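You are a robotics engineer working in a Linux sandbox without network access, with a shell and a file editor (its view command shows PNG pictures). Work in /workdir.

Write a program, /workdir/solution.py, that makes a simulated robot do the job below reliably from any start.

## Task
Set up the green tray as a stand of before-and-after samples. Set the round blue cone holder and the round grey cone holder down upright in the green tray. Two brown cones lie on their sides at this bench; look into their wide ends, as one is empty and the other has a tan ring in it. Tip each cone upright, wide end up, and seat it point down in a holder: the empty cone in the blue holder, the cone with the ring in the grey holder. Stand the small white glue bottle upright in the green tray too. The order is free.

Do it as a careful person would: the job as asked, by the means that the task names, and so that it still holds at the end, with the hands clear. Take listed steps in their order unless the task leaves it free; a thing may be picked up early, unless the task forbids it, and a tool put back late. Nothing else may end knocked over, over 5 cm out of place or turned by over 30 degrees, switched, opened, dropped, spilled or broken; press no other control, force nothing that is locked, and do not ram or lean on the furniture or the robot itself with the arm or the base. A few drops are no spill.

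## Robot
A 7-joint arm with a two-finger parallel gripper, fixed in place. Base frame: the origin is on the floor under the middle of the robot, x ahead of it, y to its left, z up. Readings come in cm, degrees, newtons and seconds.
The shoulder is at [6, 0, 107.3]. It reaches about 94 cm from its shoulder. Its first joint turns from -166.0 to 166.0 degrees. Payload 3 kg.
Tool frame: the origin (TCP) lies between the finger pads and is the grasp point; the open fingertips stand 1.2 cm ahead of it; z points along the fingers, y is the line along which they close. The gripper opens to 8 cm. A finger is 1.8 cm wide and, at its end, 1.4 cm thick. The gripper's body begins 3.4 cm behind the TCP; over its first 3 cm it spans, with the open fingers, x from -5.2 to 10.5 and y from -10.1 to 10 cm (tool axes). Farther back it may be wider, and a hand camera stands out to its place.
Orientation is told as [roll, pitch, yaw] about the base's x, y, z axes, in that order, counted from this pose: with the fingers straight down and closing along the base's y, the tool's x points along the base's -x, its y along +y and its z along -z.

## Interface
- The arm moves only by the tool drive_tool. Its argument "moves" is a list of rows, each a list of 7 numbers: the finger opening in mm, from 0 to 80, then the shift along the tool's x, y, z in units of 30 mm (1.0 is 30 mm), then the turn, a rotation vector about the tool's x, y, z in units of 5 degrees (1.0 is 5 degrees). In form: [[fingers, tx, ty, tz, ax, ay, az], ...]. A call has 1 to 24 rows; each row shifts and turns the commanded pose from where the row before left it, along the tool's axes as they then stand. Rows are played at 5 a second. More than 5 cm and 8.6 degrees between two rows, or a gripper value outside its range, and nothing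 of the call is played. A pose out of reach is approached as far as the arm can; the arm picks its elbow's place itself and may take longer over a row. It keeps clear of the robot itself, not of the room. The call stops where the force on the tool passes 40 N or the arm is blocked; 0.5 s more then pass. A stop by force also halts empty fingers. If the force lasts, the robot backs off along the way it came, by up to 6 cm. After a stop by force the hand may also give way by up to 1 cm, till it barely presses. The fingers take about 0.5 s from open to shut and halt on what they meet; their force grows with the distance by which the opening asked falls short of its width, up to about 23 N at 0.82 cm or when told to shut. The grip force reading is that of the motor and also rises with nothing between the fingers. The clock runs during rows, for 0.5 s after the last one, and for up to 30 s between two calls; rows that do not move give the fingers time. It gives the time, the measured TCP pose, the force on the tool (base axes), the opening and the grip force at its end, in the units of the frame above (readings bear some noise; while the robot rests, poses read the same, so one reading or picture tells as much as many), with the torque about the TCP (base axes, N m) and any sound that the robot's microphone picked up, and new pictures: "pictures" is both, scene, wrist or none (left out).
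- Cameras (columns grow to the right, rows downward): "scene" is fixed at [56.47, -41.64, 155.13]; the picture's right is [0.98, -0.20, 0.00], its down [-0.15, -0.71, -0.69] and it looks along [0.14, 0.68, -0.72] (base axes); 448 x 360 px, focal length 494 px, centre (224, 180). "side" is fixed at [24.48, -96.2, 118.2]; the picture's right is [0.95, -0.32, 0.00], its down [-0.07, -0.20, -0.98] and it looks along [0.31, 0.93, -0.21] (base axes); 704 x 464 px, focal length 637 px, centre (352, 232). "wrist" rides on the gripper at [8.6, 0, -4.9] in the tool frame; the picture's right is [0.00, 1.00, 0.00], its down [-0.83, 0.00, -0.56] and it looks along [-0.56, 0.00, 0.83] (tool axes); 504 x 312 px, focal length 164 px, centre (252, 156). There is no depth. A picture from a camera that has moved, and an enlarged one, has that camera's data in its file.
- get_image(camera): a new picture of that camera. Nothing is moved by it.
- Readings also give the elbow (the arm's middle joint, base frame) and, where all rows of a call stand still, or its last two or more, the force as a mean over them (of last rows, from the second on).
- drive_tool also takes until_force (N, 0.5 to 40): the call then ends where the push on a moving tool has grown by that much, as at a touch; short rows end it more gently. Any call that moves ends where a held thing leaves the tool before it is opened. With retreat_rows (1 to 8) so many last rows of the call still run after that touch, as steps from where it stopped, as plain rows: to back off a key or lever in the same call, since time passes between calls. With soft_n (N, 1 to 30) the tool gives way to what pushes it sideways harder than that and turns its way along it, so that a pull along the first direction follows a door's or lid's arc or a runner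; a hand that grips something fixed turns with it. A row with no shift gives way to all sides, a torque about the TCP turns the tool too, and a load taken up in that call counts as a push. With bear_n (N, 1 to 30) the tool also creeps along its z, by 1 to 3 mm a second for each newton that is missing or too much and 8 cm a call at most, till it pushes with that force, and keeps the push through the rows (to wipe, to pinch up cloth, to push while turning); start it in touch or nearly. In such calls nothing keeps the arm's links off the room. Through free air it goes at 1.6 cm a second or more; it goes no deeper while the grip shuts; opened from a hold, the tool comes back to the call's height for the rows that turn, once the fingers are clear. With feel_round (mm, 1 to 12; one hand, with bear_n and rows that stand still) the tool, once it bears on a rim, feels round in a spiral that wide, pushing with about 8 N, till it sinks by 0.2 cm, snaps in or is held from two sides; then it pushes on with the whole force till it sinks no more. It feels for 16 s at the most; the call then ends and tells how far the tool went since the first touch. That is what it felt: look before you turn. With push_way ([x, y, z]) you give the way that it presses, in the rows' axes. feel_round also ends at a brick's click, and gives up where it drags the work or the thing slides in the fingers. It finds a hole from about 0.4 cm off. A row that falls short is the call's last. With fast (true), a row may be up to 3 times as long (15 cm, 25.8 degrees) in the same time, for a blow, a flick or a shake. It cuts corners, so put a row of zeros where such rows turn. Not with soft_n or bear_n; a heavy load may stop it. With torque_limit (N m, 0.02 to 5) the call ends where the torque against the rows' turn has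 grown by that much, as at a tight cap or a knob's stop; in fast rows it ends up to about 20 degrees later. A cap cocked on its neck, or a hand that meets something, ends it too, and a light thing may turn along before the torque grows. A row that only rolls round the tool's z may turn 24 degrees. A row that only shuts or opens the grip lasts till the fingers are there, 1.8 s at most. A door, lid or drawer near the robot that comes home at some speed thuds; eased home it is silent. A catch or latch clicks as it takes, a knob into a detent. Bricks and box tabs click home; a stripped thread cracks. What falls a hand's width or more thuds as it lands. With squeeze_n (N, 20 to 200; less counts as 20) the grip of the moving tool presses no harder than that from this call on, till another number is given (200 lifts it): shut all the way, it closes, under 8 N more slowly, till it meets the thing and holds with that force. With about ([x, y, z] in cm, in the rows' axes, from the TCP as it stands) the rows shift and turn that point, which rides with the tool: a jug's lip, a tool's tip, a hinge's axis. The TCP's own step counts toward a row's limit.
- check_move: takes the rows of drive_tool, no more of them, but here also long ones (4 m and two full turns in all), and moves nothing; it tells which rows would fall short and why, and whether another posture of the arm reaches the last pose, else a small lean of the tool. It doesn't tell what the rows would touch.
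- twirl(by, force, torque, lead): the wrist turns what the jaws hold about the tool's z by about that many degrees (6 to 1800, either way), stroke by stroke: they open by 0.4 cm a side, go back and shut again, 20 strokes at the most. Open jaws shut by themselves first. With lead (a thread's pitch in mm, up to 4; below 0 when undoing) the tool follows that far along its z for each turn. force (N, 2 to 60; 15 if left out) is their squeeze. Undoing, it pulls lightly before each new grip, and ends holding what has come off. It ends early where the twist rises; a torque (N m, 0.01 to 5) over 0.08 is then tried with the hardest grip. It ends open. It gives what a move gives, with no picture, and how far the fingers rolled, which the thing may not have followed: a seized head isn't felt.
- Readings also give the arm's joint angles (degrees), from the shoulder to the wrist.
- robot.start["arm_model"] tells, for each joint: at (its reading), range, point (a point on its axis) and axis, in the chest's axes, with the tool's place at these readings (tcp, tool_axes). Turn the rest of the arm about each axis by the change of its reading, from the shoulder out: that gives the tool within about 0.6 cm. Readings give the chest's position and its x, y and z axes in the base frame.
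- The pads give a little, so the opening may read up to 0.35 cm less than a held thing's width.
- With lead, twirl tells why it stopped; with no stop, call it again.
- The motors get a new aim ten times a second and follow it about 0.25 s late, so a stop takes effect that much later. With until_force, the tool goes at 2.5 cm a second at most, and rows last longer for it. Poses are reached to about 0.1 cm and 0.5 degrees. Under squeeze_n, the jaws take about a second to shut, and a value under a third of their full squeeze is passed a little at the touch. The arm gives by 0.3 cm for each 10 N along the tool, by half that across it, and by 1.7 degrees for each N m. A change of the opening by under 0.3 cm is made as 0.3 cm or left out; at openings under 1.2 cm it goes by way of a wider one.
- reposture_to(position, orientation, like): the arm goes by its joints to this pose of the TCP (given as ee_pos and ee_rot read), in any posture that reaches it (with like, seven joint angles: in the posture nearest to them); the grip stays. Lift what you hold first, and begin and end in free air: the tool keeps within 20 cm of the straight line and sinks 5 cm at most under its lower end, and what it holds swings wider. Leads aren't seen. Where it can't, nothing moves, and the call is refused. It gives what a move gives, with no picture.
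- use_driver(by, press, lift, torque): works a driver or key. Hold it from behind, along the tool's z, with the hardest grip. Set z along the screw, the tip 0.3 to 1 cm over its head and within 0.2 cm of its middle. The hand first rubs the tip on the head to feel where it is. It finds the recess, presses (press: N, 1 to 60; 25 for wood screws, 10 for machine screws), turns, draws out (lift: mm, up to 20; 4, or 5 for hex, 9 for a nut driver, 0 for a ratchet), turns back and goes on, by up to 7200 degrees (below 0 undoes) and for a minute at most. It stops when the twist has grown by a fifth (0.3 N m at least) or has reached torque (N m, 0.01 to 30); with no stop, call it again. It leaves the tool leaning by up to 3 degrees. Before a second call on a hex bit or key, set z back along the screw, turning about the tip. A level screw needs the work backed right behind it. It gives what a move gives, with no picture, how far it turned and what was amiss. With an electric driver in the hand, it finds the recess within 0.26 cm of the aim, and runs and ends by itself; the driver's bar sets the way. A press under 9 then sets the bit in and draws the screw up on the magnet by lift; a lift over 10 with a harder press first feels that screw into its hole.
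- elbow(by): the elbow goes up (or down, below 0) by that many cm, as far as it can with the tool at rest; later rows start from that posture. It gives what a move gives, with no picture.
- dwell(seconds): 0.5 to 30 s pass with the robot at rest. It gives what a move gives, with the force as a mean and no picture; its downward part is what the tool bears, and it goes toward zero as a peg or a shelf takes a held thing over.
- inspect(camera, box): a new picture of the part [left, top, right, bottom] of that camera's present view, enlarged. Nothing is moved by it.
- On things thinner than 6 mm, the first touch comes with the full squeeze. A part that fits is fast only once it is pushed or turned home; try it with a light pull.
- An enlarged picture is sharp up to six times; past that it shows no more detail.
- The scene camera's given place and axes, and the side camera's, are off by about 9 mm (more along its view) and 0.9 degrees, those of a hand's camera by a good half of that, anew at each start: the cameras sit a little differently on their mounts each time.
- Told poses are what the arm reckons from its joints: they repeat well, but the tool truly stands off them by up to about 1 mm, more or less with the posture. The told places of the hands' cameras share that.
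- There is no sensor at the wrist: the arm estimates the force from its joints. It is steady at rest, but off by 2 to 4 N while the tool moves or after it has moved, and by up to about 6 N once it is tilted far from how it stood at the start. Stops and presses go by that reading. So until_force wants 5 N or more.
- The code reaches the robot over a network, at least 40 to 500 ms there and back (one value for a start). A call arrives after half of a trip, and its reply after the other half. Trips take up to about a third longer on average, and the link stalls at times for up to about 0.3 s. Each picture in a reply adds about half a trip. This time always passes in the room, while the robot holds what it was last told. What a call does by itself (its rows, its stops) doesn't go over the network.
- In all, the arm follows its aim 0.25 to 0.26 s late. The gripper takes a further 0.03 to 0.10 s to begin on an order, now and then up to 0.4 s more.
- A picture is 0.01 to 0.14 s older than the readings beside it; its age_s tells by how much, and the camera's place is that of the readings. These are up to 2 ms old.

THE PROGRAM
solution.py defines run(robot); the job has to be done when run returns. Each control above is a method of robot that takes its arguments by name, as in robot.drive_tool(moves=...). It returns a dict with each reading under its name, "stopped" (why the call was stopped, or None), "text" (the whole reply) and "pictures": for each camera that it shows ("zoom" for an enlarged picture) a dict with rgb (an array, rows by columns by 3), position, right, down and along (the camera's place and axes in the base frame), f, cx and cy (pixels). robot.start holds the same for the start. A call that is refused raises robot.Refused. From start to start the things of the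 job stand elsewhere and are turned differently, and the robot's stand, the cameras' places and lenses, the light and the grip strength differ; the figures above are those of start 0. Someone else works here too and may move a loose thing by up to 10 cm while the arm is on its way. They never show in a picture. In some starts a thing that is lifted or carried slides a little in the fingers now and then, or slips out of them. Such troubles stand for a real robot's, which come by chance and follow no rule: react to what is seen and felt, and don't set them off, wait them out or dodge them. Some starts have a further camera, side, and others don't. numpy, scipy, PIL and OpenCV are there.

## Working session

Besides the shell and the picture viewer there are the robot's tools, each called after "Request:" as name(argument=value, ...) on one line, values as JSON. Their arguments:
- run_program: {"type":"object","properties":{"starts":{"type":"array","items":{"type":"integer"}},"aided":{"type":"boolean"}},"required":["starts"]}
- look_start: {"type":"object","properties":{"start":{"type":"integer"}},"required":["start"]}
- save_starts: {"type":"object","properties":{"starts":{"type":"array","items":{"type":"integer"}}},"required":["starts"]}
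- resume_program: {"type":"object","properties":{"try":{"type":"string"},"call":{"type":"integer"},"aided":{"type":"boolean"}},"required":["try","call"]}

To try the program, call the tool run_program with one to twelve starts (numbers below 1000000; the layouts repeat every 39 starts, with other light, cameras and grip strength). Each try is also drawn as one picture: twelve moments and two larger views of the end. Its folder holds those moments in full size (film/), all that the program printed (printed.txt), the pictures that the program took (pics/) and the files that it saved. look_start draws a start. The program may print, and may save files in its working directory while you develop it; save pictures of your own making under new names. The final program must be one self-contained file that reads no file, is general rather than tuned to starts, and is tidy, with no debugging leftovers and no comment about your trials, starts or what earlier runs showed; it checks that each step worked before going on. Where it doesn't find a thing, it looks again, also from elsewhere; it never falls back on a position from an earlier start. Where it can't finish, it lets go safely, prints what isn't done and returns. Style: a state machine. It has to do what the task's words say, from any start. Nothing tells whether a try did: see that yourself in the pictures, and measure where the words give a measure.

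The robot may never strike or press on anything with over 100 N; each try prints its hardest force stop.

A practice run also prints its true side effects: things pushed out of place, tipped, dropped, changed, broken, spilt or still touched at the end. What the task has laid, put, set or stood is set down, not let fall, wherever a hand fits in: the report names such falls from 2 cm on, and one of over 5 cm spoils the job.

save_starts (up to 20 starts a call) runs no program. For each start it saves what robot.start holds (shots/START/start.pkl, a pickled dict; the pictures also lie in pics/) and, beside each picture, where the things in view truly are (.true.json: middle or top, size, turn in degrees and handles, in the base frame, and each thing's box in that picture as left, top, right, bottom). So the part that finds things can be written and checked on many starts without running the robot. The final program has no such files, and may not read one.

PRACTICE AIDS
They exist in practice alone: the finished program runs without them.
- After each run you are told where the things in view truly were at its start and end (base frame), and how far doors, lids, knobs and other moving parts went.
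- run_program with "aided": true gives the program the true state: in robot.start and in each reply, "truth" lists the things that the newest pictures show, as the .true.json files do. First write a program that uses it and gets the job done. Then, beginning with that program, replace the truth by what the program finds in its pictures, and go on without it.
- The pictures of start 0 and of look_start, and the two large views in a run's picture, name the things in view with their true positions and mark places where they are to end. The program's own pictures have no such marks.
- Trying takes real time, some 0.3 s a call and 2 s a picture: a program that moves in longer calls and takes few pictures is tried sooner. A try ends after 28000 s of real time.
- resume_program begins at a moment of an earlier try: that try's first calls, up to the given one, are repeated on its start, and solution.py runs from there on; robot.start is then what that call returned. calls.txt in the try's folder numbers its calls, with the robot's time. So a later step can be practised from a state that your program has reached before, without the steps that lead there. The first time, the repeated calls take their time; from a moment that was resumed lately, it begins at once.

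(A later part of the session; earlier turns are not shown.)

```bash
cd /workdir && cat src/e_plan.py src/f_arm.py
```

```text
# ---------------------------------------------------------------- grips

@dataclass
class Grips:
    """Tool poses in a thing's frame, by kind and by copy. The copies of one kind differ by a
    turn about the thing's axis that makes no difference to where it is set down."""
    poses: np.ndarray
    turns: np.ndarray       # of the copies
    cost: np.ndarray
    firm: np.ndarray        # good enough for more than a short, low shift


def clear_grips(shape, poses, cost, firm, copy_turns):
    poses = turn("z", copy_turns) @ poses[:, None]
    way_in = [HAND_BODY.gaps(poses.reshape(-1, 4, 4) @ shift(z=-back), shape.points) for back in (0, 2, 4)]
    cost = cost[:, None] + 0.3 * crowding(np.min(way_in, 0), 0.25, 1.0).reshape(poses.shape[:2])
    usable = np.isfinite(cost).any(1)
    return Grips(poses[usable], copy_turns, cost[usable], firm[usable])


def side_grips(shape, flats, stances, turns, copy_turns):
    """Grips square across a thing's axis, best on its flats. A stance is the tool's tilt from that
    axis, the TCP's height, and how far the TCP stays short of the axis."""
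    stance, bearing, flip = grid(np.arange(len(stances)), turns, [0.0, 180.0])
    tilt, height, short = np.array(stances)[stance].T
    poses = (turn("z", bearing) @ shift(-short, 0.0, height) @ turn("y", -tilt)
             @ FINGERS_DOWN @ turn("z", flip))
    shallow = np.maximum(short - PAD_MIDDLE, 0.0)
    grips = clear_grips(shape, poses, 0.01 * tilt + 5.0 * shallow, shallow < 0.1, copy_turns)
    askew = np.radians(heading(grips.poses[..., :3, 1]) - 90.0)
    grips.cost += 0.8 * np.sin(askew * flats / 2) ** 2
    return grips


def rim_grips():
    """Grips on two opposite flats of a cone, with the pads astride the rim of its mouth."""
    tilt, flip = grid([24.0, 32.0, 40.0, 48.0, 55.0, 62.0, 71.0], [0.0, 180.0])
    poses = (shift(-1.05, 0.0, CONE_LENGTH - 0.1) @ turn("y", -tilt) @ FINGERS_DOWN
             @ turn("z", flip) @ shift(z=-PAD_MIDDLE))
    return clear_grips(CONE, poses, ((tilt - 40.0) / 25.0) ** 2, tilt > 0, np.arange(6) * 60.0)


GRIP_WIDTHS = {HOLDER: (4.0, 6.6), CONE: (5.6, 7.6), BOTTLE: (0.8, 3.9)}     # openings that mean a hold


@cache
def grips_for(shape):
    if shape is CONE:
        return rim_grips()
    if shape is HOLDER:
        stances = [(0, 3.7, 0.0), (12, 3.7, 0.05), (24, 3.9, 0.1), (34, 4.1, 0.2), (44, 4.3, 0.3),
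                   (55, 4.0, 0.3), (75, 3.5, 0.3), (95, 3.3, 0.3)]
        stances += itertools.product((34, 42, 50), (4.9,), (0.5, 0.8, 1.05))
        return side_grips(HOLDER, 6, stances, np.arange(4) * 15.0, np.arange(6) * 60.0)
    stances = list(itertools.product((32, 40, 48, 56), (3.6, 4.3), (0.2,))) + [(90, 3.0, 0.35)]
    stances += itertools.product((36, 44, 52), (4.6,), (0.5, 0.8, 1.0))
    stances += itertools.product((40, 50), (7.0,), (0.4, 0.8))
    return side_grips(BOTTLE, 2, stances, [0.0], np.arange(24) * 15.0)


# ---------------------------------------------------------------- the job

SHAPES = {"green tray": TRAY, "grey holder": HOLDER, "blue holder": HOLDER, "glue bottle": BOTTLE,
          "ring cone": CONE, "empty cone": CONE, "first cone": CONE, "second cone": CONE}
COLOURS = {"green tray": GREEN, "grey holder": GREY, "blue holder": BLUE, "glue bottle": WHITE,
           **{name: BROWN for name, shape in SHAPES.items() if shape is CONE}}
SEATS = {"ring cone": "grey holder", "empty cone": "blue holder"}
JOBS = ("grey holder", "ring cone", "blue holder", "empty cone", "glue bottle")
SPOTS = box([-5.6, 0.0, 5.6], [-8.2, 0.0, 8.2], [TRAY_FLOOR])
LIFT = 1.0
REGRIP_COST, UNDONE_COST = 4.0, 100.0


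class Scene:
    """Where the things of the job are, and the points of the furniture round them."""

    def __init__(self):
        self.poses = {}
        self.furniture = np.empty((0, 3))
        self.bench = np.empty((0, 2))       # points known to lie on the bench
        self.failures = []                  # tool poses that did not work out

    def doubt(self, tools):
        """What tool poses cost more for being like those that failed."""
        cost = np.zeros(tools.shape[:-2])
        for failed in self.failures:
            local = inverse(failed) @ tools
            cost += 4.0 * ((np.linalg.norm(local[..., :3, 3], axis=-1) < 2.0)
                           & (np.trace(local, axis1=-2, axis2=-1) > 3.85))
        return cost

    def things(self, *without):
        return [(SHAPES[name], pose) for name, pose in self.poses.items() if name not in without]

    def middle(self, name):
        return apply(self.poses[name], SHAPES[name].middle[None])[0]

    def points(self, *without):
        return np.vstack([self.furniture] + [apply(pose, shape.points) for shape, pose in self.things(*without)])

    def in_tray(self, points):
        local = apply(inverse(self.poses["green tray"]), points)
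        return np.all(np.abs(local[..., :2]) < TRAY_INNER + 0.5, -1)

    def floor(self, points):
        return BENCH_Z + TRAY_FLOOR * self.in_tray(points)

    def spots(self):
        """Places for upright things in the tray, each turned to face the shoulder."""
        points = apply(self.poses["green tray"], SPOTS)
        return shift(*points.T) @ turn("z", polar(points)[1])

    def free_places(self, name):
        """Some poses on free bench for a thing to rest as it does now, and their costs."""
        shape, pose, middle = SHAPES[name], self.poses[name], self.middle(name)
        edges = ConvexHull(self.bench).equations
        spots = middle + box(*[np.arange(-30.0, 30.1, 3.0)] * 2, [0.0])
        spots = spots[((spots[:, :2] @ edges[:, :2].T + edges[:, 2]).max(1) < -1.0) & ~self.in_tray(spots)]
        turns = [0.0] if lean(pose) < 10 else np.arange(-150.0, 181.0, 30.0)
        spot, angle = grid(np.arange(len(spots)), turns)
        places = (shift(*spots[spot].T) @ turn("z", angle) @ shift(*-middle)
                  @ shift(z=BENCH_Z - shape.lowest(pose)) @ pose)
        cost = (crowding(shape.gaps(places, self.points(name)), 1.5, 3.0) + excess(polar(spots[spot])[0], 76.0, 5.0)
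                + 0.08 * np.linalg.norm(spots[spot] - middle, axis=1))
        order = np.argsort(cost)[:min(14 * len(turns), np.isfinite(cost).sum())]
        return places[order], cost[order]

    def is_done(self, name):
        pose = self.poses.get(name)
        if pose is None:
            return False
        if name not in SEATS:
            foot = pose[None, :3, 3]
            return bool(self.in_tray(foot)[0] and lean(pose) < 4 and foot[0, 2] < self.floor(foot)[0] + 0.5)
        if not self.is_done(SEATS[name]):
            return False
        point = (inverse(self.poses[SEATS[name]]) @ pose)[:3, 3]
        return bool(np.hypot(*point[:2]) < 1.0 and point[2] < CONE_SEAT + 0.8 and lean(pose) < 7)


@dataclass
class Move:
    """Take a thing with a grip (the tool in its frame) and set it down at a goal."""
    name: str
    origin: np.ndarray
    grip: np.ndarray
    goal: np.ndarray
    final: bool             # the goal is in the tray, not a place to grip the thing anew

    @property
    def over_goal(self):
        """The tool's pose before it lowers the thing; an upright cone has to clear its holder."""
        seating = self.name in SEATS and lean(self.goal) < 30
        return shift(z=HOLDER_HEIGHT + 1.0 if seating else 1.5) @ self.goal @ self.grip


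class Options:
    """The ways to pick one thing up and to set it down at any of some targets."""

    def __init__(self, scene, name, targets, fixed, final=True):
        self.scene, self.name, self.targets, self.grips = scene, name, targets, grips_for(SHAPES[name])
        self.final, pose = final, scene.poses[name]
        tools = pose @ self.grips.poses
        self.picks = Stances(tools, scene.floor(pose[None, :3, 3]), fixed, self.grips.cost + scene.doubt(tools))
        tools = targets[:, None, None] @ self.grips.poses
        cost = np.where(self.grips.firm | (not final), 0.0, np.inf)[:, None] + scene.doubt(tools)
        self.places = Stances(tools, scene.floor(targets[:, :3, 3])[:, None, None], fixed, cost)

    def crowding(self, other, pose):
        """What the picks and the places cost more with another thing at that pose."""
        points = apply(pose, SHAPES[other].points)
        places = self.places.crowding(points)
        if other != SEATS.get(self.name):
            places += crowding(SHAPES[self.name].gaps(self.targets, points), 0.8, 3.0)[:, None, None]
        return self.picks.crowding(points), places

    def best_move(self, picks, places):
        """The cheapest pair of a pick and a place that has a route between them."""
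        rolling = np.abs(self.picks.roll[:, :, None] - self.places.roll[:, :, None])
        cost = picks[:, :, None] + places[:, :, None] + 0.008 * rolling
        points = self.scene.points(self.name)
        for _ in range(6):
            target, kind, pick, place = np.unravel_index(cost.argmin(), cost.shape)
            if np.isinf(cost[target, kind, pick, place]):
                break
            grip = self.grips.poses[kind, pick]
            goal = self.places.tools[target, kind, place] @ inverse(grip)
            move = Move(self.name, self.scene.poses[self.name], grip, goal, self.final)
            if routes(shift(z=LIFT) @ self.picks.tools[kind, pick], self.picks.roll[kind, pick],
                      move.over_goal, points, SHAPES[self.name], inverse(grip)):
                return move
            cost += 1.0 * ((np.abs(self.picks.roll - self.picks.roll[kind, pick]) < 45)[:, :, None]
                           & (np.abs(self.places.roll - self.places.roll[target, kind, place]) < 45)[:, :, None])
            cost[target, kind, pick, place] = np.inf
        return None


class Planner:
    """Finds the order, the spots in the tray and the grips that leave the most room throughout."""

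    def __init__(self, scene, given_up=()):
        self.scene = scene
        self.names = [name for name in JOBS if name in scene.poses]
        self.open = [name for name in self.names if not scene.is_done(name)
                     and all(n in scene.poses and n not in given_up for n in (name, SEATS.get(name, name)))]
        fixed = scene.points(*self.open)

        # A thing's place 0 is where it is; a cone's place n + 1 is the seat in its holder's place n.
        self.places, self.options = {}, {}
        for name in self.names:
            targets = np.empty((0, 4, 4))
            if name in self.open:
                targets = self.places[SEATS[name]] @ shift(z=CONE_SEAT) if name in SEATS else scene.spots()
                self.options[name] = Options(scene, name, targets, fixed)
            self.places[name] = np.vstack([scene.poses[name][None], targets])
        self.crowding, self.least_cost = cache(self.crowding), cache(self.least_cost)

    def crowding(self, name, other, place):
        return self.options[name].crowding(other, self.places[other][place])

    def costs(self, name, state):
        """The costs of picks and places, with each thing at the place that the state gives."""
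        picks, places = self.options[name].picks.cost, self.options[name].places.cost
        for other, place in zip(self.names, state):
            if other != name:
                more = self.crowding(name, other, place)
                picks, places = picks + more[0], places + more[1]
        return picks, places

    def steps(self, state):
        """Each possible next step: the cost to the job's end, the thing, its target, and if it goes direct."""
        at = dict(zip(self.names, state))
        waiting = [name for name in self.open if at[name] == 0]
        for name in waiting:
            if SEATS.get(name) in waiting:
                continue
            picks, places = self.costs(name, state)
            direct = (picks.min(1) + places.min(2)).min(1)
            regripped = picks.min() + REGRIP_COST + places.min((1, 2))
            for target in [at[SEATS[name]]] if name in SEATS else range(len(direct)):
                if np.isfinite(regripped[target]):
                    rest = self.least_cost(tuple({**at, name: target + 1}.values()))
                    yield direct[target] + rest, name, target, True
                    yield regripped[target] + rest, name, target, False

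    def least_cost(self, state):
        waiting = sum(name in self.open and place == 0 for name, place in zip(self.names, state))
        return min([UNDONE_COST * waiting] + [step[0] for step in self.steps(state)])

    def next_move(self):
        state = (0,) * len(self.names)
        shifted = set()
        for cost, name, target, direct in sorted(self.steps(state)):
            if np.isinf(cost) or (name in shifted and not direct):
                continue
            picks, places = self.costs(name, state)
            if direct:
                only = np.where(np.arange(len(places)) == target, 0.0, np.inf)[:, None, None]
                move = self.options[name].best_move(picks, places + only)
            else:
                shifted.add(name)
                move = self.shift_move(name, places[target].min(1))
            if move:
                return move
        return None

    def shift_move(self, name, onward):
        """Set a thing down on free bench, where it can be gripped well for the way on."""
        targets, cost = self.scene.free_places(name)
        if not len(targets):
            return None
        options = Options(self.scene, name, targets, self.scene.points(name), final=False)
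        places = options.places.cost
        cost = cost + ((places + options.grips.cost).min(2) + onward).min(1)
        return options.best_move(options.picks.cost, places + cost[:, None, None])


def set_downs(scene, move):
    """Ways to set down a thing that is in the hand: as planned if that still fits, else at
    another good place, else back where it was."""
    name, shape = move.name, SHAPES[move.name]
    places = move.goal[None]
    if move.final and name in SEATS:
        places = scene.poses[SEATS[name]][None] @ shift(z=CONE_SEAT) if scene.is_done(SEATS[name]) else places[:0]
    elif move.final:
        places = scene.spots()
    turns = grips_for(shape).turns if move.final else [0.0]
    moves = [replace(move, goal=goal) for place in places for goal in place @ turn("z", turns)]
    cost = [np.dot(difference(other.goal, move.goal), [0.4, 0.03]) for other in moves]
    moves, cost = moves + [replace(move, goal=move.origin, final=False)], np.array(cost + [20.0])
    goals = np.array([other.goal for other in moves])
    tools = goals @ move.grip
    cost += crowding(shape.gaps(goals, scene.points(name, SEATS.get(name))), 0.4, 2.0) + scene.doubt(tools)
    cost = Stances(tools, scene.floor(goals[:, :3, 3]), scene.points(name), cost).cost
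    return [moves[k] for k in np.argsort(cost) if np.isfinite(cost[k])]


# ---------------------------------------------------------------- the arm

class Arm:
    """Moves the tool along lists of poses and keeps the latest readings."""
    ROWS = 24

    def __init__(self, robot):
        self.robot = robot
        self.ordered = FULL_OPENING
        self.note(robot.start)

    def note(self, reply):
        roll, pitch, yaw = reply["ee_rot"]
        self.pose = (shift(*reply["ee_pos"]) @ turn("z", yaw) @ turn("y", pitch) @ turn("x", roll)
                     @ FINGERS_DOWN)
        self.opening, self.roll = reply["opening"], reply["joint angles"][6]
        return reply["stopped"]

    def rows(self, way):
        steps = inverse(np.vstack([self.pose[None], way[:-1]])) @ way
        turns = Rotation.from_matrix(steps[:, :3, :3]).as_rotvec(degrees=True)
        return np.column_stack([np.full(len(way), 10 * self.ordered), steps[:, :3, 3] / 3, turns / 5]).tolist()

    def is_at(self, goal, distance=0.5, angle=2.0):
        return bool(np.all(np.less(difference(self.pose, goal), (distance, angle))))

    def follow(self, way, **options):
        """Drive through the poses and come to rest. Tells why the arm stopped early, if it did."""
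        way = np.vstack([way, way[-1:], way[-1:]])
        while len(way):
            way = np.vstack([straight(self.pose, way[0], 4.0)[:-1], way])
            stopped = self.note(self.robot.drive_tool(moves=self.rows(way[:self.ROWS]), **options))
            if stopped:
                return stopped
            if not self.is_at(way[:self.ROWS][-1], 3.0, 12.0):
                return "fell short"
            way = way[self.ROWS:]
        return None

    def move_to(self, goal, step=1.5, **options):
        return self.follow(np.vstack([straight(self.pose, goal, step)[:-1], goal[None]]), **options)

    def reaches(self, way):
        sparse = way[np.unique(np.linspace(0, len(way) - 1, self.ROWS).astype(int))]
        try:
            return "every row is in reach" in self.robot.check_move(moves=self.rows(sparse))["text"]
        except self.robot.Refused:
            return False

    def travel(self, goal, points, *load):
        """Go to a pose by a route that keeps clear of the points. Tells whether the arm got there."""
        if self.is_at(goal):
            return True
        way = next(filter(self.reaches, routes(self.pose, self.roll, goal, points, *load)[:8]), None)
        return way is not None and not self.follow(way) and self.is_at(goal, 1.0, 4.0)

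    def set_fingers(self, opening):
        self.ordered = opening
        self.note(self.robot.drive_tool(moves=self.rows(np.array([self.pose] * 3))))
```

```bash
cd /workdir && cat src/g_eyes.py src/h_job.py exp/devlog.py
```

```text
# ---------------------------------------------------------------- the hand camera

Sight = Enum("Sight", "SAME MOVED HIDDEN GONE")
CONVINCING = {TRAY: 0.5, HOLDER: 0.6, CONE: 0.68, BOTTLE: 0.55}     # outline support that counts as found
LOOKALIKE_TURNS = {HOLDER: (0.0, 20.0, -20.0), BOTTLE: (0.0, 60.0, -60.0)}
MIDDLE_PART = np.array([0.18, 0.083, 0.82, 0.724])                  # of the picture, clear of the fingers


def tiles_round(point, reach):
    tiles = bench_grid(6.0, BENCH_Z).reshape(-1, 3)
    return tiles[(np.linalg.norm((tiles - point)[:, :2], axis=1) < reach) & (np.abs(polar(tiles)[0] - 72) < 31)]


class Eyes:
    """Takes the hand camera's pictures and keeps the scene in step with them."""

    def __init__(self, robot, arm, scene):
        self.robot, self.arm, self.scene = robot, arm, scene
        self.mount = inverse(arm.pose) @ View(robot.start["pictures"]["wrist"]).told
        self.error = np.zeros(6)

    def look(self, enlarged=False):
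        pictures = [self.robot.get_image(camera="wrist")["pictures"]["wrist"]]
        if enlarged:
            part = (MIDDLE_PART * np.tile(pictures[0]["rgb"].shape[1::-1], 2)).round().astype(int).tolist()
            pictures.append(self.robot.inspect(camera="wrist", box=part)["pictures"]["zoom"])
        views = [View(picture, self.mount, self.arm.opening) for picture in pictures]
        for view in views:
            view.camera = view.told @ small_motion(self.error)
        return views

    def calibrate(self, views, spans):
        self.error, poses = calibrate(views, self.scene.things(), self.error, spans)
        self.scene.poses.update(zip(list(self.scene.poses), poses))

    def find(self, name, views, tiles, toppled=False):
        """Search the tiles for a thing, and note its pose if it is there."""
        shape, others = SHAPES[name], self.scene.things(name)
        fits = search(shape, COLOURS[name], AS_FOUND[shape], views, tiles, self.scene.floor, others)
        if toppled:
            fits += search(shape, COLOURS[name], TOPPLED[shape], views, tiles, self.scene.floor, others)
        best = max(fits, key=lambda fit: fit.support, default=None)
        if toppled and best and len(views) > 1:
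            leaning = refine(shape, best.pose, views, others, ASKEW, spans=(1.5, 1.0, 0.5, 0.25))
            best = leaning if best.support + 0.15 < leaning.support < 2.5 * best.support else best
        if best is None or best.support < CONVINCING[shape]:
            return False
        self.scene.poses[name] = best.pose
        return True

    def track(self, name, views, closely=False):
        """Check that a thing is where it was; if it is not, look for it round there."""
        scene, shape = self.scene, SHAPES[name]
        pose, middle, others = scene.poses[name], scene.middle(name), scene.things(name)
        freedom = UNSETTLED if closely and shape is CONE and lean(pose) < 30 else ON_BENCH
        turns = LOOKALIKE_TURNS.get(shape, [0.0]) if closely else [0.0]
        fit = max((refine(shape, start, views, others, freedom) for start in pose @ turn("z", turns)),
                  key=lambda fit: fit.support)
        nearest = min(np.linalg.norm(view.camera[:3, 3] - middle) for view in views)
        if fit.share < (0.25 if closely else 0.6) or nearest > 45.0:
            return Sight.HIDDEN
        support = fit.support * min(1.0, 2.0 * colour_share(shape, COLOURS[name], fit.pose, views, others))
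        if support > CONVINCING[shape] - 0.1:
            moved = np.linalg.norm(apply(fit.pose, shape.middle[None])[0] - middle) > 1.0
            if closely or moved:
                scene.poses[name] = fit.pose
            return Sight.MOVED if moved else Sight.SAME
        if shape is not TRAY and self.find(name, views, tiles_round(middle, 15.0)):
            return Sight.MOVED
        return Sight.GONE if closely or support < 0.3 else Sight.HIDDEN

    def grip_now(self, name, grip, views):
        """The grip as the pictures show it, if the thing has slid in the fingers."""
        shape, tool = SHAPES[name], views[0].tool
        starts = tool @ turn("y", [0.0, -20.0, 20.0]) @ inverse(grip)
        fit = max((refine(shape, start, views, (), IN_FINGERS, tool, (1.2, 0.7, 0.35, 0.2)) for start in starts),
                  key=lambda fit: fit.support)
        unmoved = refine(shape, starts[0], views, (), 0.08 * IN_FINGERS, tool, (0.25,))
        slid = fit.support > max(CONVINCING[shape] - 0.1, unmoved.support + 0.08)
        return inverse(fit.pose) @ tool if slid else grip

    def ring_evidence(self, name, views):
        """How much lighter a cone's mouth is than its outside (as a logarithm), or None if it doesn't show."""
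        view, pose = views[0], self.scene.poses[name]
        mouth = apply(pose, oval(2.4, CONE_LENGTH - 0.2))
        outside = apply(pose, oval(2.2, 0.6 * CONE_LENGTH))
        shown = view.shows(mouth, self.scene.things(name))
        if shown.mean() < 0.7 or unit(view.camera[:3, 3] - mouth.mean(0)) @ pose[:3, 2] < 0.5:
            return None
        return np.median(view.colours[view.cells(view.project(mouth[shown]))][:, 0]) - BROWN[0][0]


# ---------------------------------------------------------------- the state machine

State = Enum("State", "SURVEY IDENTIFY PLAN APPROACH GRASP CARRY PLACE SEARCH REVIEW LEAVE DONE")
LOOKING_HEIGHT = BENCH_Z + 32.0
UNTOLD_CONES = ("first cone", "second cone")
MOST_STEPS, MOST_TRIES = 150, 8


def station(radius, bearing, spin=0.0, back=0.0):
    """A tool pose high over the bench. With no spin the camera looks away from the robot."""
    return from_polar(radius, bearing, LOOKING_HEIGHT) @ turn("z", bearing + spin) @ shift(x=-back) @ FINGERS_DOWN


class Job:
    """Each state is a method that does one step and returns the next state."""

    def __init__(self, robot):
        self.robot, self.arm, self.scene = robot, Arm(robot), Scene()
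        self.eyes = Eyes(robot, self.arm, self.scene)
        self.move = None                # the move under way
        self.holding = False
        self.adjustments = 0            # made to the move under way
        self.lost = {}                  # things to look for, and where they were last
        self.tries = Counter()
        self.reviewed = False
        self.stations = []

    def run(self):
        state = State.SURVEY
        for _ in range(MOST_STEPS):
            try:
                state = getattr(self, state.name.lower())()
            except self.robot.Refused as refusal:
                print(f"The robot refused a call: {refusal}")
                state = State.CARRY if self.holding else State.PLAN if self.scene.poses else State.LEAVE
            if state is State.LEAVE:
                break
        self.leave()

    # ---- looking

    def look_from(self, poses, enlarged=False):
        """Pictures from each of the poses that the arm can get to."""
        views = []
        for pose in poses:
            if self.arm.travel(pose, self.scene.points()):
                views += self.eyes.look(enlarged)
        return views

    def look_at(self, point, direction):
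        for pose in viewpoints(point, direction, self.eyes.mount, self.scene.points())[:4]:
            views = self.look_from([pose])
            if views:
                return views
        return []

    def tray_stations(self, spins):
        return [station(*polar(self.scene.middle("green tray")), spin, 3.5) for spin in spins]

    def find_tray(self):
        """Place the tray roughly, then look at it from three sides. Returns those pictures."""
        start = self.robot.start["pictures"]
        sweep_round = (self.look_from([station(52.0, bearing)]) for bearing in (0, 45, 90, -45, -90))
        for views in itertools.chain([[View(start["scene"])]], sweep_round):
            looks, tray = [], rough_tray(views) if views else None
            for spin in (90.0, 0.0, -90.0):
                if tray is not None:
                    self.scene.poses["green tray"] = tray
                    looks += self.look_from(self.tray_stations([spin]))
                    tray = rough_tray(looks) if looks else None
            if tray is not None:
                self.scene.poses["green tray"] = tray
                return looks
        self.scene.poses.pop("green tray", None)
        return []

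    def survey(self):
        """Find the tray, the camera's true place on the hand, the loose things and the furniture."""
        scene, eyes = self.scene, self.eyes
        views = self.find_tray()
        if not views:
            return State.LEAVE
        eyes.calibrate(views, (2.0, 1.2, 0.6, 0.3))
        bearing = polar(scene.middle("green tray"))[1]

        def bare_bench(side):
            points = from_polar(*grid(np.arange(55.0, 90.0, 2.0), bearing + side * np.arange(15.0, 40.0)), BENCH_Z)
            return mean_likeness(views, WHITE, points[:, :3, 3])[0].mean()

        wanted = ["blue holder", *UNTOLD_CONES, "grey holder", "glue bottle"]
        side = max((-1, 1), key=bare_bench)
        for offsets in ((19.0, 38.0), (8.0, 28.0, 55.0), (-19.0, -38.0)):
            stations = [station(62.0, bearing + side * offset) for offset in offsets]
            self.stations += stations
            views += self.look_from(stations, enlarged=True)
            wanted = [name for name in wanted if not eyes.find(name, views, tiles_round(SHOULDER, np.inf))]
            if not wanted:
                break
        eyes.calibrate(views, (0.5, 0.3, 0.2))
        scene.furniture = find_furniture(views, scene.things())
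        scene.bench = np.vstack([apply(pose, shape.corners[shape.corners[:, 2] == 0])[:, :2]
                                 for shape, pose in scene.things()])
        return State.IDENTIFY

    def identify(self):
        """Look into the cones' wide ends to tell the one with the ring from the empty one."""
        scene, evidence = self.scene, {}
        for name in [name for name in UNTOLD_CONES if name in scene.poses]:
            for aside in (0.0, 40.0, -40.0):
                pose = scene.poses[name]
                mouth = apply(pose, CONE_LENGTH * UP[None])[0]
                views = self.look_at(mouth, turn("z", aside)[:3, :3] @ pose[:3, 2] + 0.5 * UP)
                sight = self.eyes.track(name, views, closely=True) if views else Sight.HIDDEN
                if sight is Sight.GONE and not self.look_for(name, scene.middle(name)):
                    break
                lightness = self.eyes.ring_evidence(name, views) if sight in (Sight.SAME, Sight.MOVED) else None
                if lightness is not None:
                    evidence[name] = lightness
                    break
        threshold = np.mean(list(evidence.values())) if len(evidence) == 2 else 0.5
        for name, lightness in evidence.items():
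            scene.poses["ring cone" if lightness > threshold else "empty cone"] = scene.poses.pop(name)
        return State.PLAN

    def look_for(self, name, point):
        """Look round a point from several sides, and then over the whole bench."""
        scene, views = self.scene, []
        if name == "green tray":
            views = self.look_from(self.tray_stations((0.0, -90.0)))
            tray = rough_tray(views) if views else None
            if tray is not None:
                scene.poses[name] = refine(TRAY, tray, views, scene.things(name), spans=(2.0, 1.0, 0.3)).pose
            return tray is not None
        scene.poses.pop(name, None)
        radius, bearing = polar(point)
        for spins in ((0.0, -80.0), (80.0, 160.0)):
            views += self.look_from([shift(z=-5.0) @ station(min(radius, 68.0), bearing, spin, 6.0) for spin in spins])
            if views and self.eyes.find(name, views, tiles_round(point, 20.0), toppled=True):
                return True
        views += self.look_from(self.tray_stations([0.0]) + self.stations[:2], enlarged=True)
        return bool(views) and self.eyes.find(name, views, tiles_round(SHOULDER, np.inf), toppled=True)

    def check_scene(self, views, *closely):
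        """Compare the pictures with the scene. Notes what is lost, and tells whether anything changed."""
        changed = False
        for name in sorted(self.scene.poses, key=lambda name: name not in closely):
            if not (self.holding and name == self.move.name):
                sight = self.eyes.track(name, views, name in closely)
                changed |= sight in (Sight.MOVED, Sight.GONE)
                if sight is Sight.GONE:
                    self.lost[name] = self.scene.middle(name)
        return changed

    def search(self):
        name = next(iter(self.lost))
        if not self.look_for(name, self.lost.pop(name)):
            print(f"The {name} is not to be found.")
        return State.PLAN

    # ---- moving things

    def plan(self):
        if self.lost:
            return State.SEARCH
        self.move = Planner(self.scene, [name for name in JOBS if self.tries[name] >= MOST_TRIES]).next_move()
        if self.move is None:
            return State.LEAVE if self.reviewed else State.REVIEW
        self.tries[self.move.name] += 1
        self.reviewed, self.adjustments = False, 0
        return State.APPROACH

    def approach(self):
        """Hover in front of the thing and make sure of its place."""
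        scene, move = self.scene, self.move
        pick = move.origin @ move.grip
        if not self.arm.travel(pick @ shift(z=-HOVER), scene.points()):
            scene.failures.append(pick)
            return State.PLAN
        if self.check_scene(self.eyes.look(), move.name):
            return State.PLAN
        pose = scene.poses[move.name]
        grip = move.grip
        if SHAPES[move.name] is not CONE and lean(pose) < 10:
            grip = inverse(pose) @ shift(*(pose - move.origin)[:3, 3]) @ pick
        self.move = replace(move, origin=pose, grip=grip, goal=move.goal @ move.grip @ inverse(grip))
        return State.GRASP

    def grasp(self):
        arm, move = self.arm, self.move
        pick = move.origin @ move.grip
        blocked = (arm.follow(np.vstack([straight(arm.pose, pick @ shift(z=-HOVER + 1.0)),
                                         straight(pick @ shift(z=-HOVER + 1.0), pick @ shift(z=-5.0), 2.0)]))
                   or arm.move_to(pick, until_force=14.0))
        if not blocked and arm.is_at(pick, 0.35, 3.0):
            arm.set_fingers(0.0)
            self.holding = self.has_hold()
            if self.holding:
                arm.move_to(shift(z=LIFT) @ pick, 0.5)
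                return State.CARRY
        self.scene.failures.append(pick)
        return self.let_go()

    def has_hold(self):
        least, most = GRIP_WIDTHS[SHAPES[self.move.name]]
        return least < self.arm.opening < most

    def carry(self):
        """Check the thing in the fingers and the place for it, and bring it over that place."""
        arm, scene, name = self.arm, self.scene, self.move.name
        if not self.has_hold():
            return self.dropped()
        views = self.eyes.look()
        self.move = replace(self.move, grip=self.eyes.grip_now(name, self.move.grip, views))
        scene.poses[name] = arm.pose @ inverse(self.move.grip)
        near_goal = arm.is_at(self.move.over_goal, 5.0, 40.0)
        self.check_scene(views, *([SEATS[name]] if near_goal and name in SEATS and SEATS[name] in scene.poses else []))
        self.adjustments += 1
        if self.adjustments > 8:
            return State.PLACE
        if self.move.final and (SEATS.get(name) in self.lost or "green tray" in self.lost):
            self.move = replace(self.move, goal=self.move.origin, final=False)
        for move in set_downs(scene, self.move)[:6]:
            self.move = move
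            if arm.is_at(move.over_goal, 1.2, 6.0):
                arm.move_to(move.over_goal, 0.5)
                return State.PLACE
            before = arm.pose
            if arm.travel(move.over_goal, scene.points(name), SHAPES[name], inverse(move.grip)):
                return State.CARRY
            if not self.has_hold():
                return self.dropped()
            scene.failures.append(move.goal @ move.grip)
            if not arm.is_at(before):
                return State.CARRY
        return State.PLACE

    def place(self):
        """Lower the thing till it bears on what is under it, and let go."""
        arm, shape = self.arm, SHAPES[self.move.name]
        held = inverse(self.move.grip)
        rest_z = self.move.goal[2, 3]
        if not arm.is_at(self.move.over_goal, 1.5, 8.0):
            rest_z = (arm.pose @ held)[2, 3] - shape.lowest(arm.pose @ held) + BENCH_Z
        for force in (6.0, 9.0):
            height = (arm.pose @ held)[2, 3] - rest_z
            arm.move_to(shift(z=-height - 1.2) @ arm.pose, 1.0, until_force=force)
            if not self.has_hold():
                return self.dropped()
            if (arm.pose @ held)[2, 3] - rest_z < 0.4:
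                break
        self.scene.poses[self.move.name] = self.settled(arm.pose @ held)
        return self.let_go()

    def settled(self, pose):
        """Where a thing is expected to come to rest when it is let go at a pose."""
        goal = self.move.goal
        if difference(pose, goal)[0] > 2.0:
            return pose
        return goal if self.move.name in SEATS else shift(*(pose - goal)[:2, 3]) @ goal

    def let_go(self):
        """Open the fingers, back off and see where the thing is."""
        self.arm.set_fingers(FULL_OPENING)
        self.holding = False
        self.arm.move_to(self.arm.pose @ shift(z=-HOVER), 2.0)
        self.check_scene(self.eyes.look(), self.move.name)
        return State.PLAN

    def dropped(self):
        """The thing has left the fingers: rise clear of it and look for it."""
        arm, name = self.arm, self.move.name
        print(f"The {name} slipped out of the fingers.")
        self.lost[name] = arm.pose[:3, 3]
        self.holding = False
        arm.move_to(shift(z=max(BENCH_Z + 18.0 - arm.pose[2, 3], 2.0)) @ arm.pose)
        arm.set_fingers(FULL_OPENING)
        self.scene.poses.pop(name)
        return State.PLAN

    # ---- ending

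    def review(self):
        """Look over the tray from two sides to see that all stands as it should."""
        self.reviewed = True
        views = self.look_from(self.tray_stations((0.0, -90.0)))
        if views:
            self.check_scene(views, *self.scene.poses)
        return State.PLAN

    def leave(self):
        if self.holding:
            self.place()
        if self.arm.pose[2, 3] < BENCH_Z + 20.0:
            self.arm.move_to(shift(z=BENCH_Z + 22.0 - self.arm.pose[2, 3]) @ self.arm.pose)
        undone = [name for name in JOBS if "green tray" not in self.scene.poses or not self.scene.is_done(name)]
        print("Not in place: " + ", ".join(undone) if undone else "The stand of samples is set up.")


def run(robot):
    Job(robot).run()


# ======== development wrapper (not part of the final program)
def run(robot):
    import pickle, time, traceback
    np.set_printoptions(suppress=True,precision=2,linewidth=200)
    out=open('dev.txt','w'); LOG=[]; last={}
    def P(*a): print(*a,file=out,flush=True)
    def tp(T):
        o={}
        for t in T or []:
            n=t['name']
            if n=='green packing tray':
                c=t.get('top',t.get('centre')); o['green tray']=np.array([c[0],c[1],77.5]),t
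            if n in('blue cone holder','grey cone holder'):
                c=np.array(t.get('top',t.get('centre'))); hs=[h for h in T if h['name']=='cone holder']
                h=min(hs,key=lambda h:np.linalg.norm(h['centre']-c)) if hs else None
                if h and np.linalg.norm(h['centre']-c)<3: o[n[:4]+' holder']=np.array(h['centre']),h
            if n=='glue bottle': o[n]=np.array(t['centre']),t
            if n in('brown cone','finished cone') and t['centre'][2]>70: o['empty cone' if n[0]=='b' else 'ring cone']=np.array(t['centre']),t
        return o
    class R:
        Refused=robot.Refused; start=robot.start
        def __getattr__(s,k):
            def f(**kw):
                o=getattr(robot,k)(**kw)
                if k in('get_image','inspect'):
                    last['truth']=tp(o.get('truth')); LOG.append(dict(pic=list(o['pictures'].values())[0],truth=o.get('truth'),state=last.get('state'),opening=job.arm.opening,error=job.eyes.error,poses=dict(job.scene.poses),move=job.move and dict(vars(job.move))))
                elif k=='check_move':
                    if 'every row' not in o['text']: P('      check:',o['text'].split('truth')[0][:260].replace('\n',' '))
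                else:
                    last['o']=o
                    if o['stopped'] and 'as was asked' not in o['stopped']: P('      STOP',o['stopped'][:200],o['ft_force'])
                    elif o['stopped']: P('      touch z=%.2f'%o['ee_pos'][2],o['ft_force'])
                return o
            return f
    def desc(T):
        r,a=polar(T[:3,3]); z=T[:3,2]
        return 'r%.1f a%.0f z%.1f tilt%.0f to%.0f'%(r,a,T[2,3],np.degrees(np.arccos(min(1,-z[2]))),wrap(heading(z)-a))
    def off(name):
        t=last.get('truth',{}).get(name)
        if t is None or name not in job.scene.poses: return ''
        p=job.scene.poses[name]; sh=SHAPES[name]; c=apply(p,np.array([[0,0,sh.middle[2]]]))[0]
        per={TRAY:180,HOLDER:60,BOTTLE:180,CONE:60}[sh]
        return '%s err %s yaw %.0f tilt %.0f/%s'%(name[:5],c-t[0],(heading(p[:3,0])-t[1].get('yaw',0)+per/2)%per-per/2,lean(p),t[1].get('tilt'))
    job=Job(R())
    def wrapstate(n):
        g=getattr(job,n)
        def f():
            last['state']=n; t=time.process_time(); s=g(); o=last.get('o',robot.start); m=job.move
            x=''
            if n=='plan' and m: x='%s final=%d | %s | %s'%(m.name,m.final,desc(m.origin@m.grip),desc(m.goal@m.grip))
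            if n in('approach','carry','place') and m: x=off(m.name)+' op %.2f q %s'%(job.arm.opening,np.round(o['joint angles']).astype(int))
            if n=='grasp': x='op %.2f'%job.arm.opening
            if n in('survey','identify','review','search'): x='%s %s\n      '%(job.eyes.error,len(job.scene.furniture))+'\n      '.join('%s %s %s'%(k,job.scene.middle(k),off(k)) for k in job.scene.poses)
            P('%-8s -> %-8s t=%.0f cpu=%.1f pic=%d %s'%(n,s and s.name,o['time_s'],time.process_time()-t,len(LOG),x)); return s
        setattr(job,n,f)
    for n in 'survey identify plan approach grasp carry place search review leave'.split(): wrapstate(n)
    def spy(obj,n,fmt):
        g=getattr(obj,n)
        def f(*a,**k):
            r=g(*a,**k); x=fmt(r,*a,**k)
            if x: P('     ',x)
            return r
        setattr(obj,n,f)
    spy(job.eyes,'track',lambda r,name,v,closely=False: r.name not in('SAME','HIDDEN') or (closely and r.name!='SAME') and 1 and '' if False else ('track %s %s %s'%(name,r.name,off(name)) if r.name in('MOVED','GONE') or (closely and r.name=='HIDDEN') else ''))
    spy(job.eyes,'find',lambda r,name,*a,**k: '' if r and last['state']=='survey' else 'find %s %s'%(name,r))
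    spy(job.eyes,'grip_now',lambda r,name,g,v: '' if r is g else 'slid %.2f %.1f'%difference(inverse(r),inverse(g)))
    spy(job.eyes,'ring_evidence',lambda r,name,v: 'ring %s %s'%(name,r))
    spy(job.arm,'travel',lambda r,g,*a: '' if r else 'travel FAILED %s from %s'%(desc(g),desc(job.arm.pose)))
    try: job.run()
    except Exception: P(traceback.format_exc()); raise
    finally: pickle.dump(dict(start=robot.start,log=LOG,furniture=job.scene.furniture),open('data.pkl','wb'))
```

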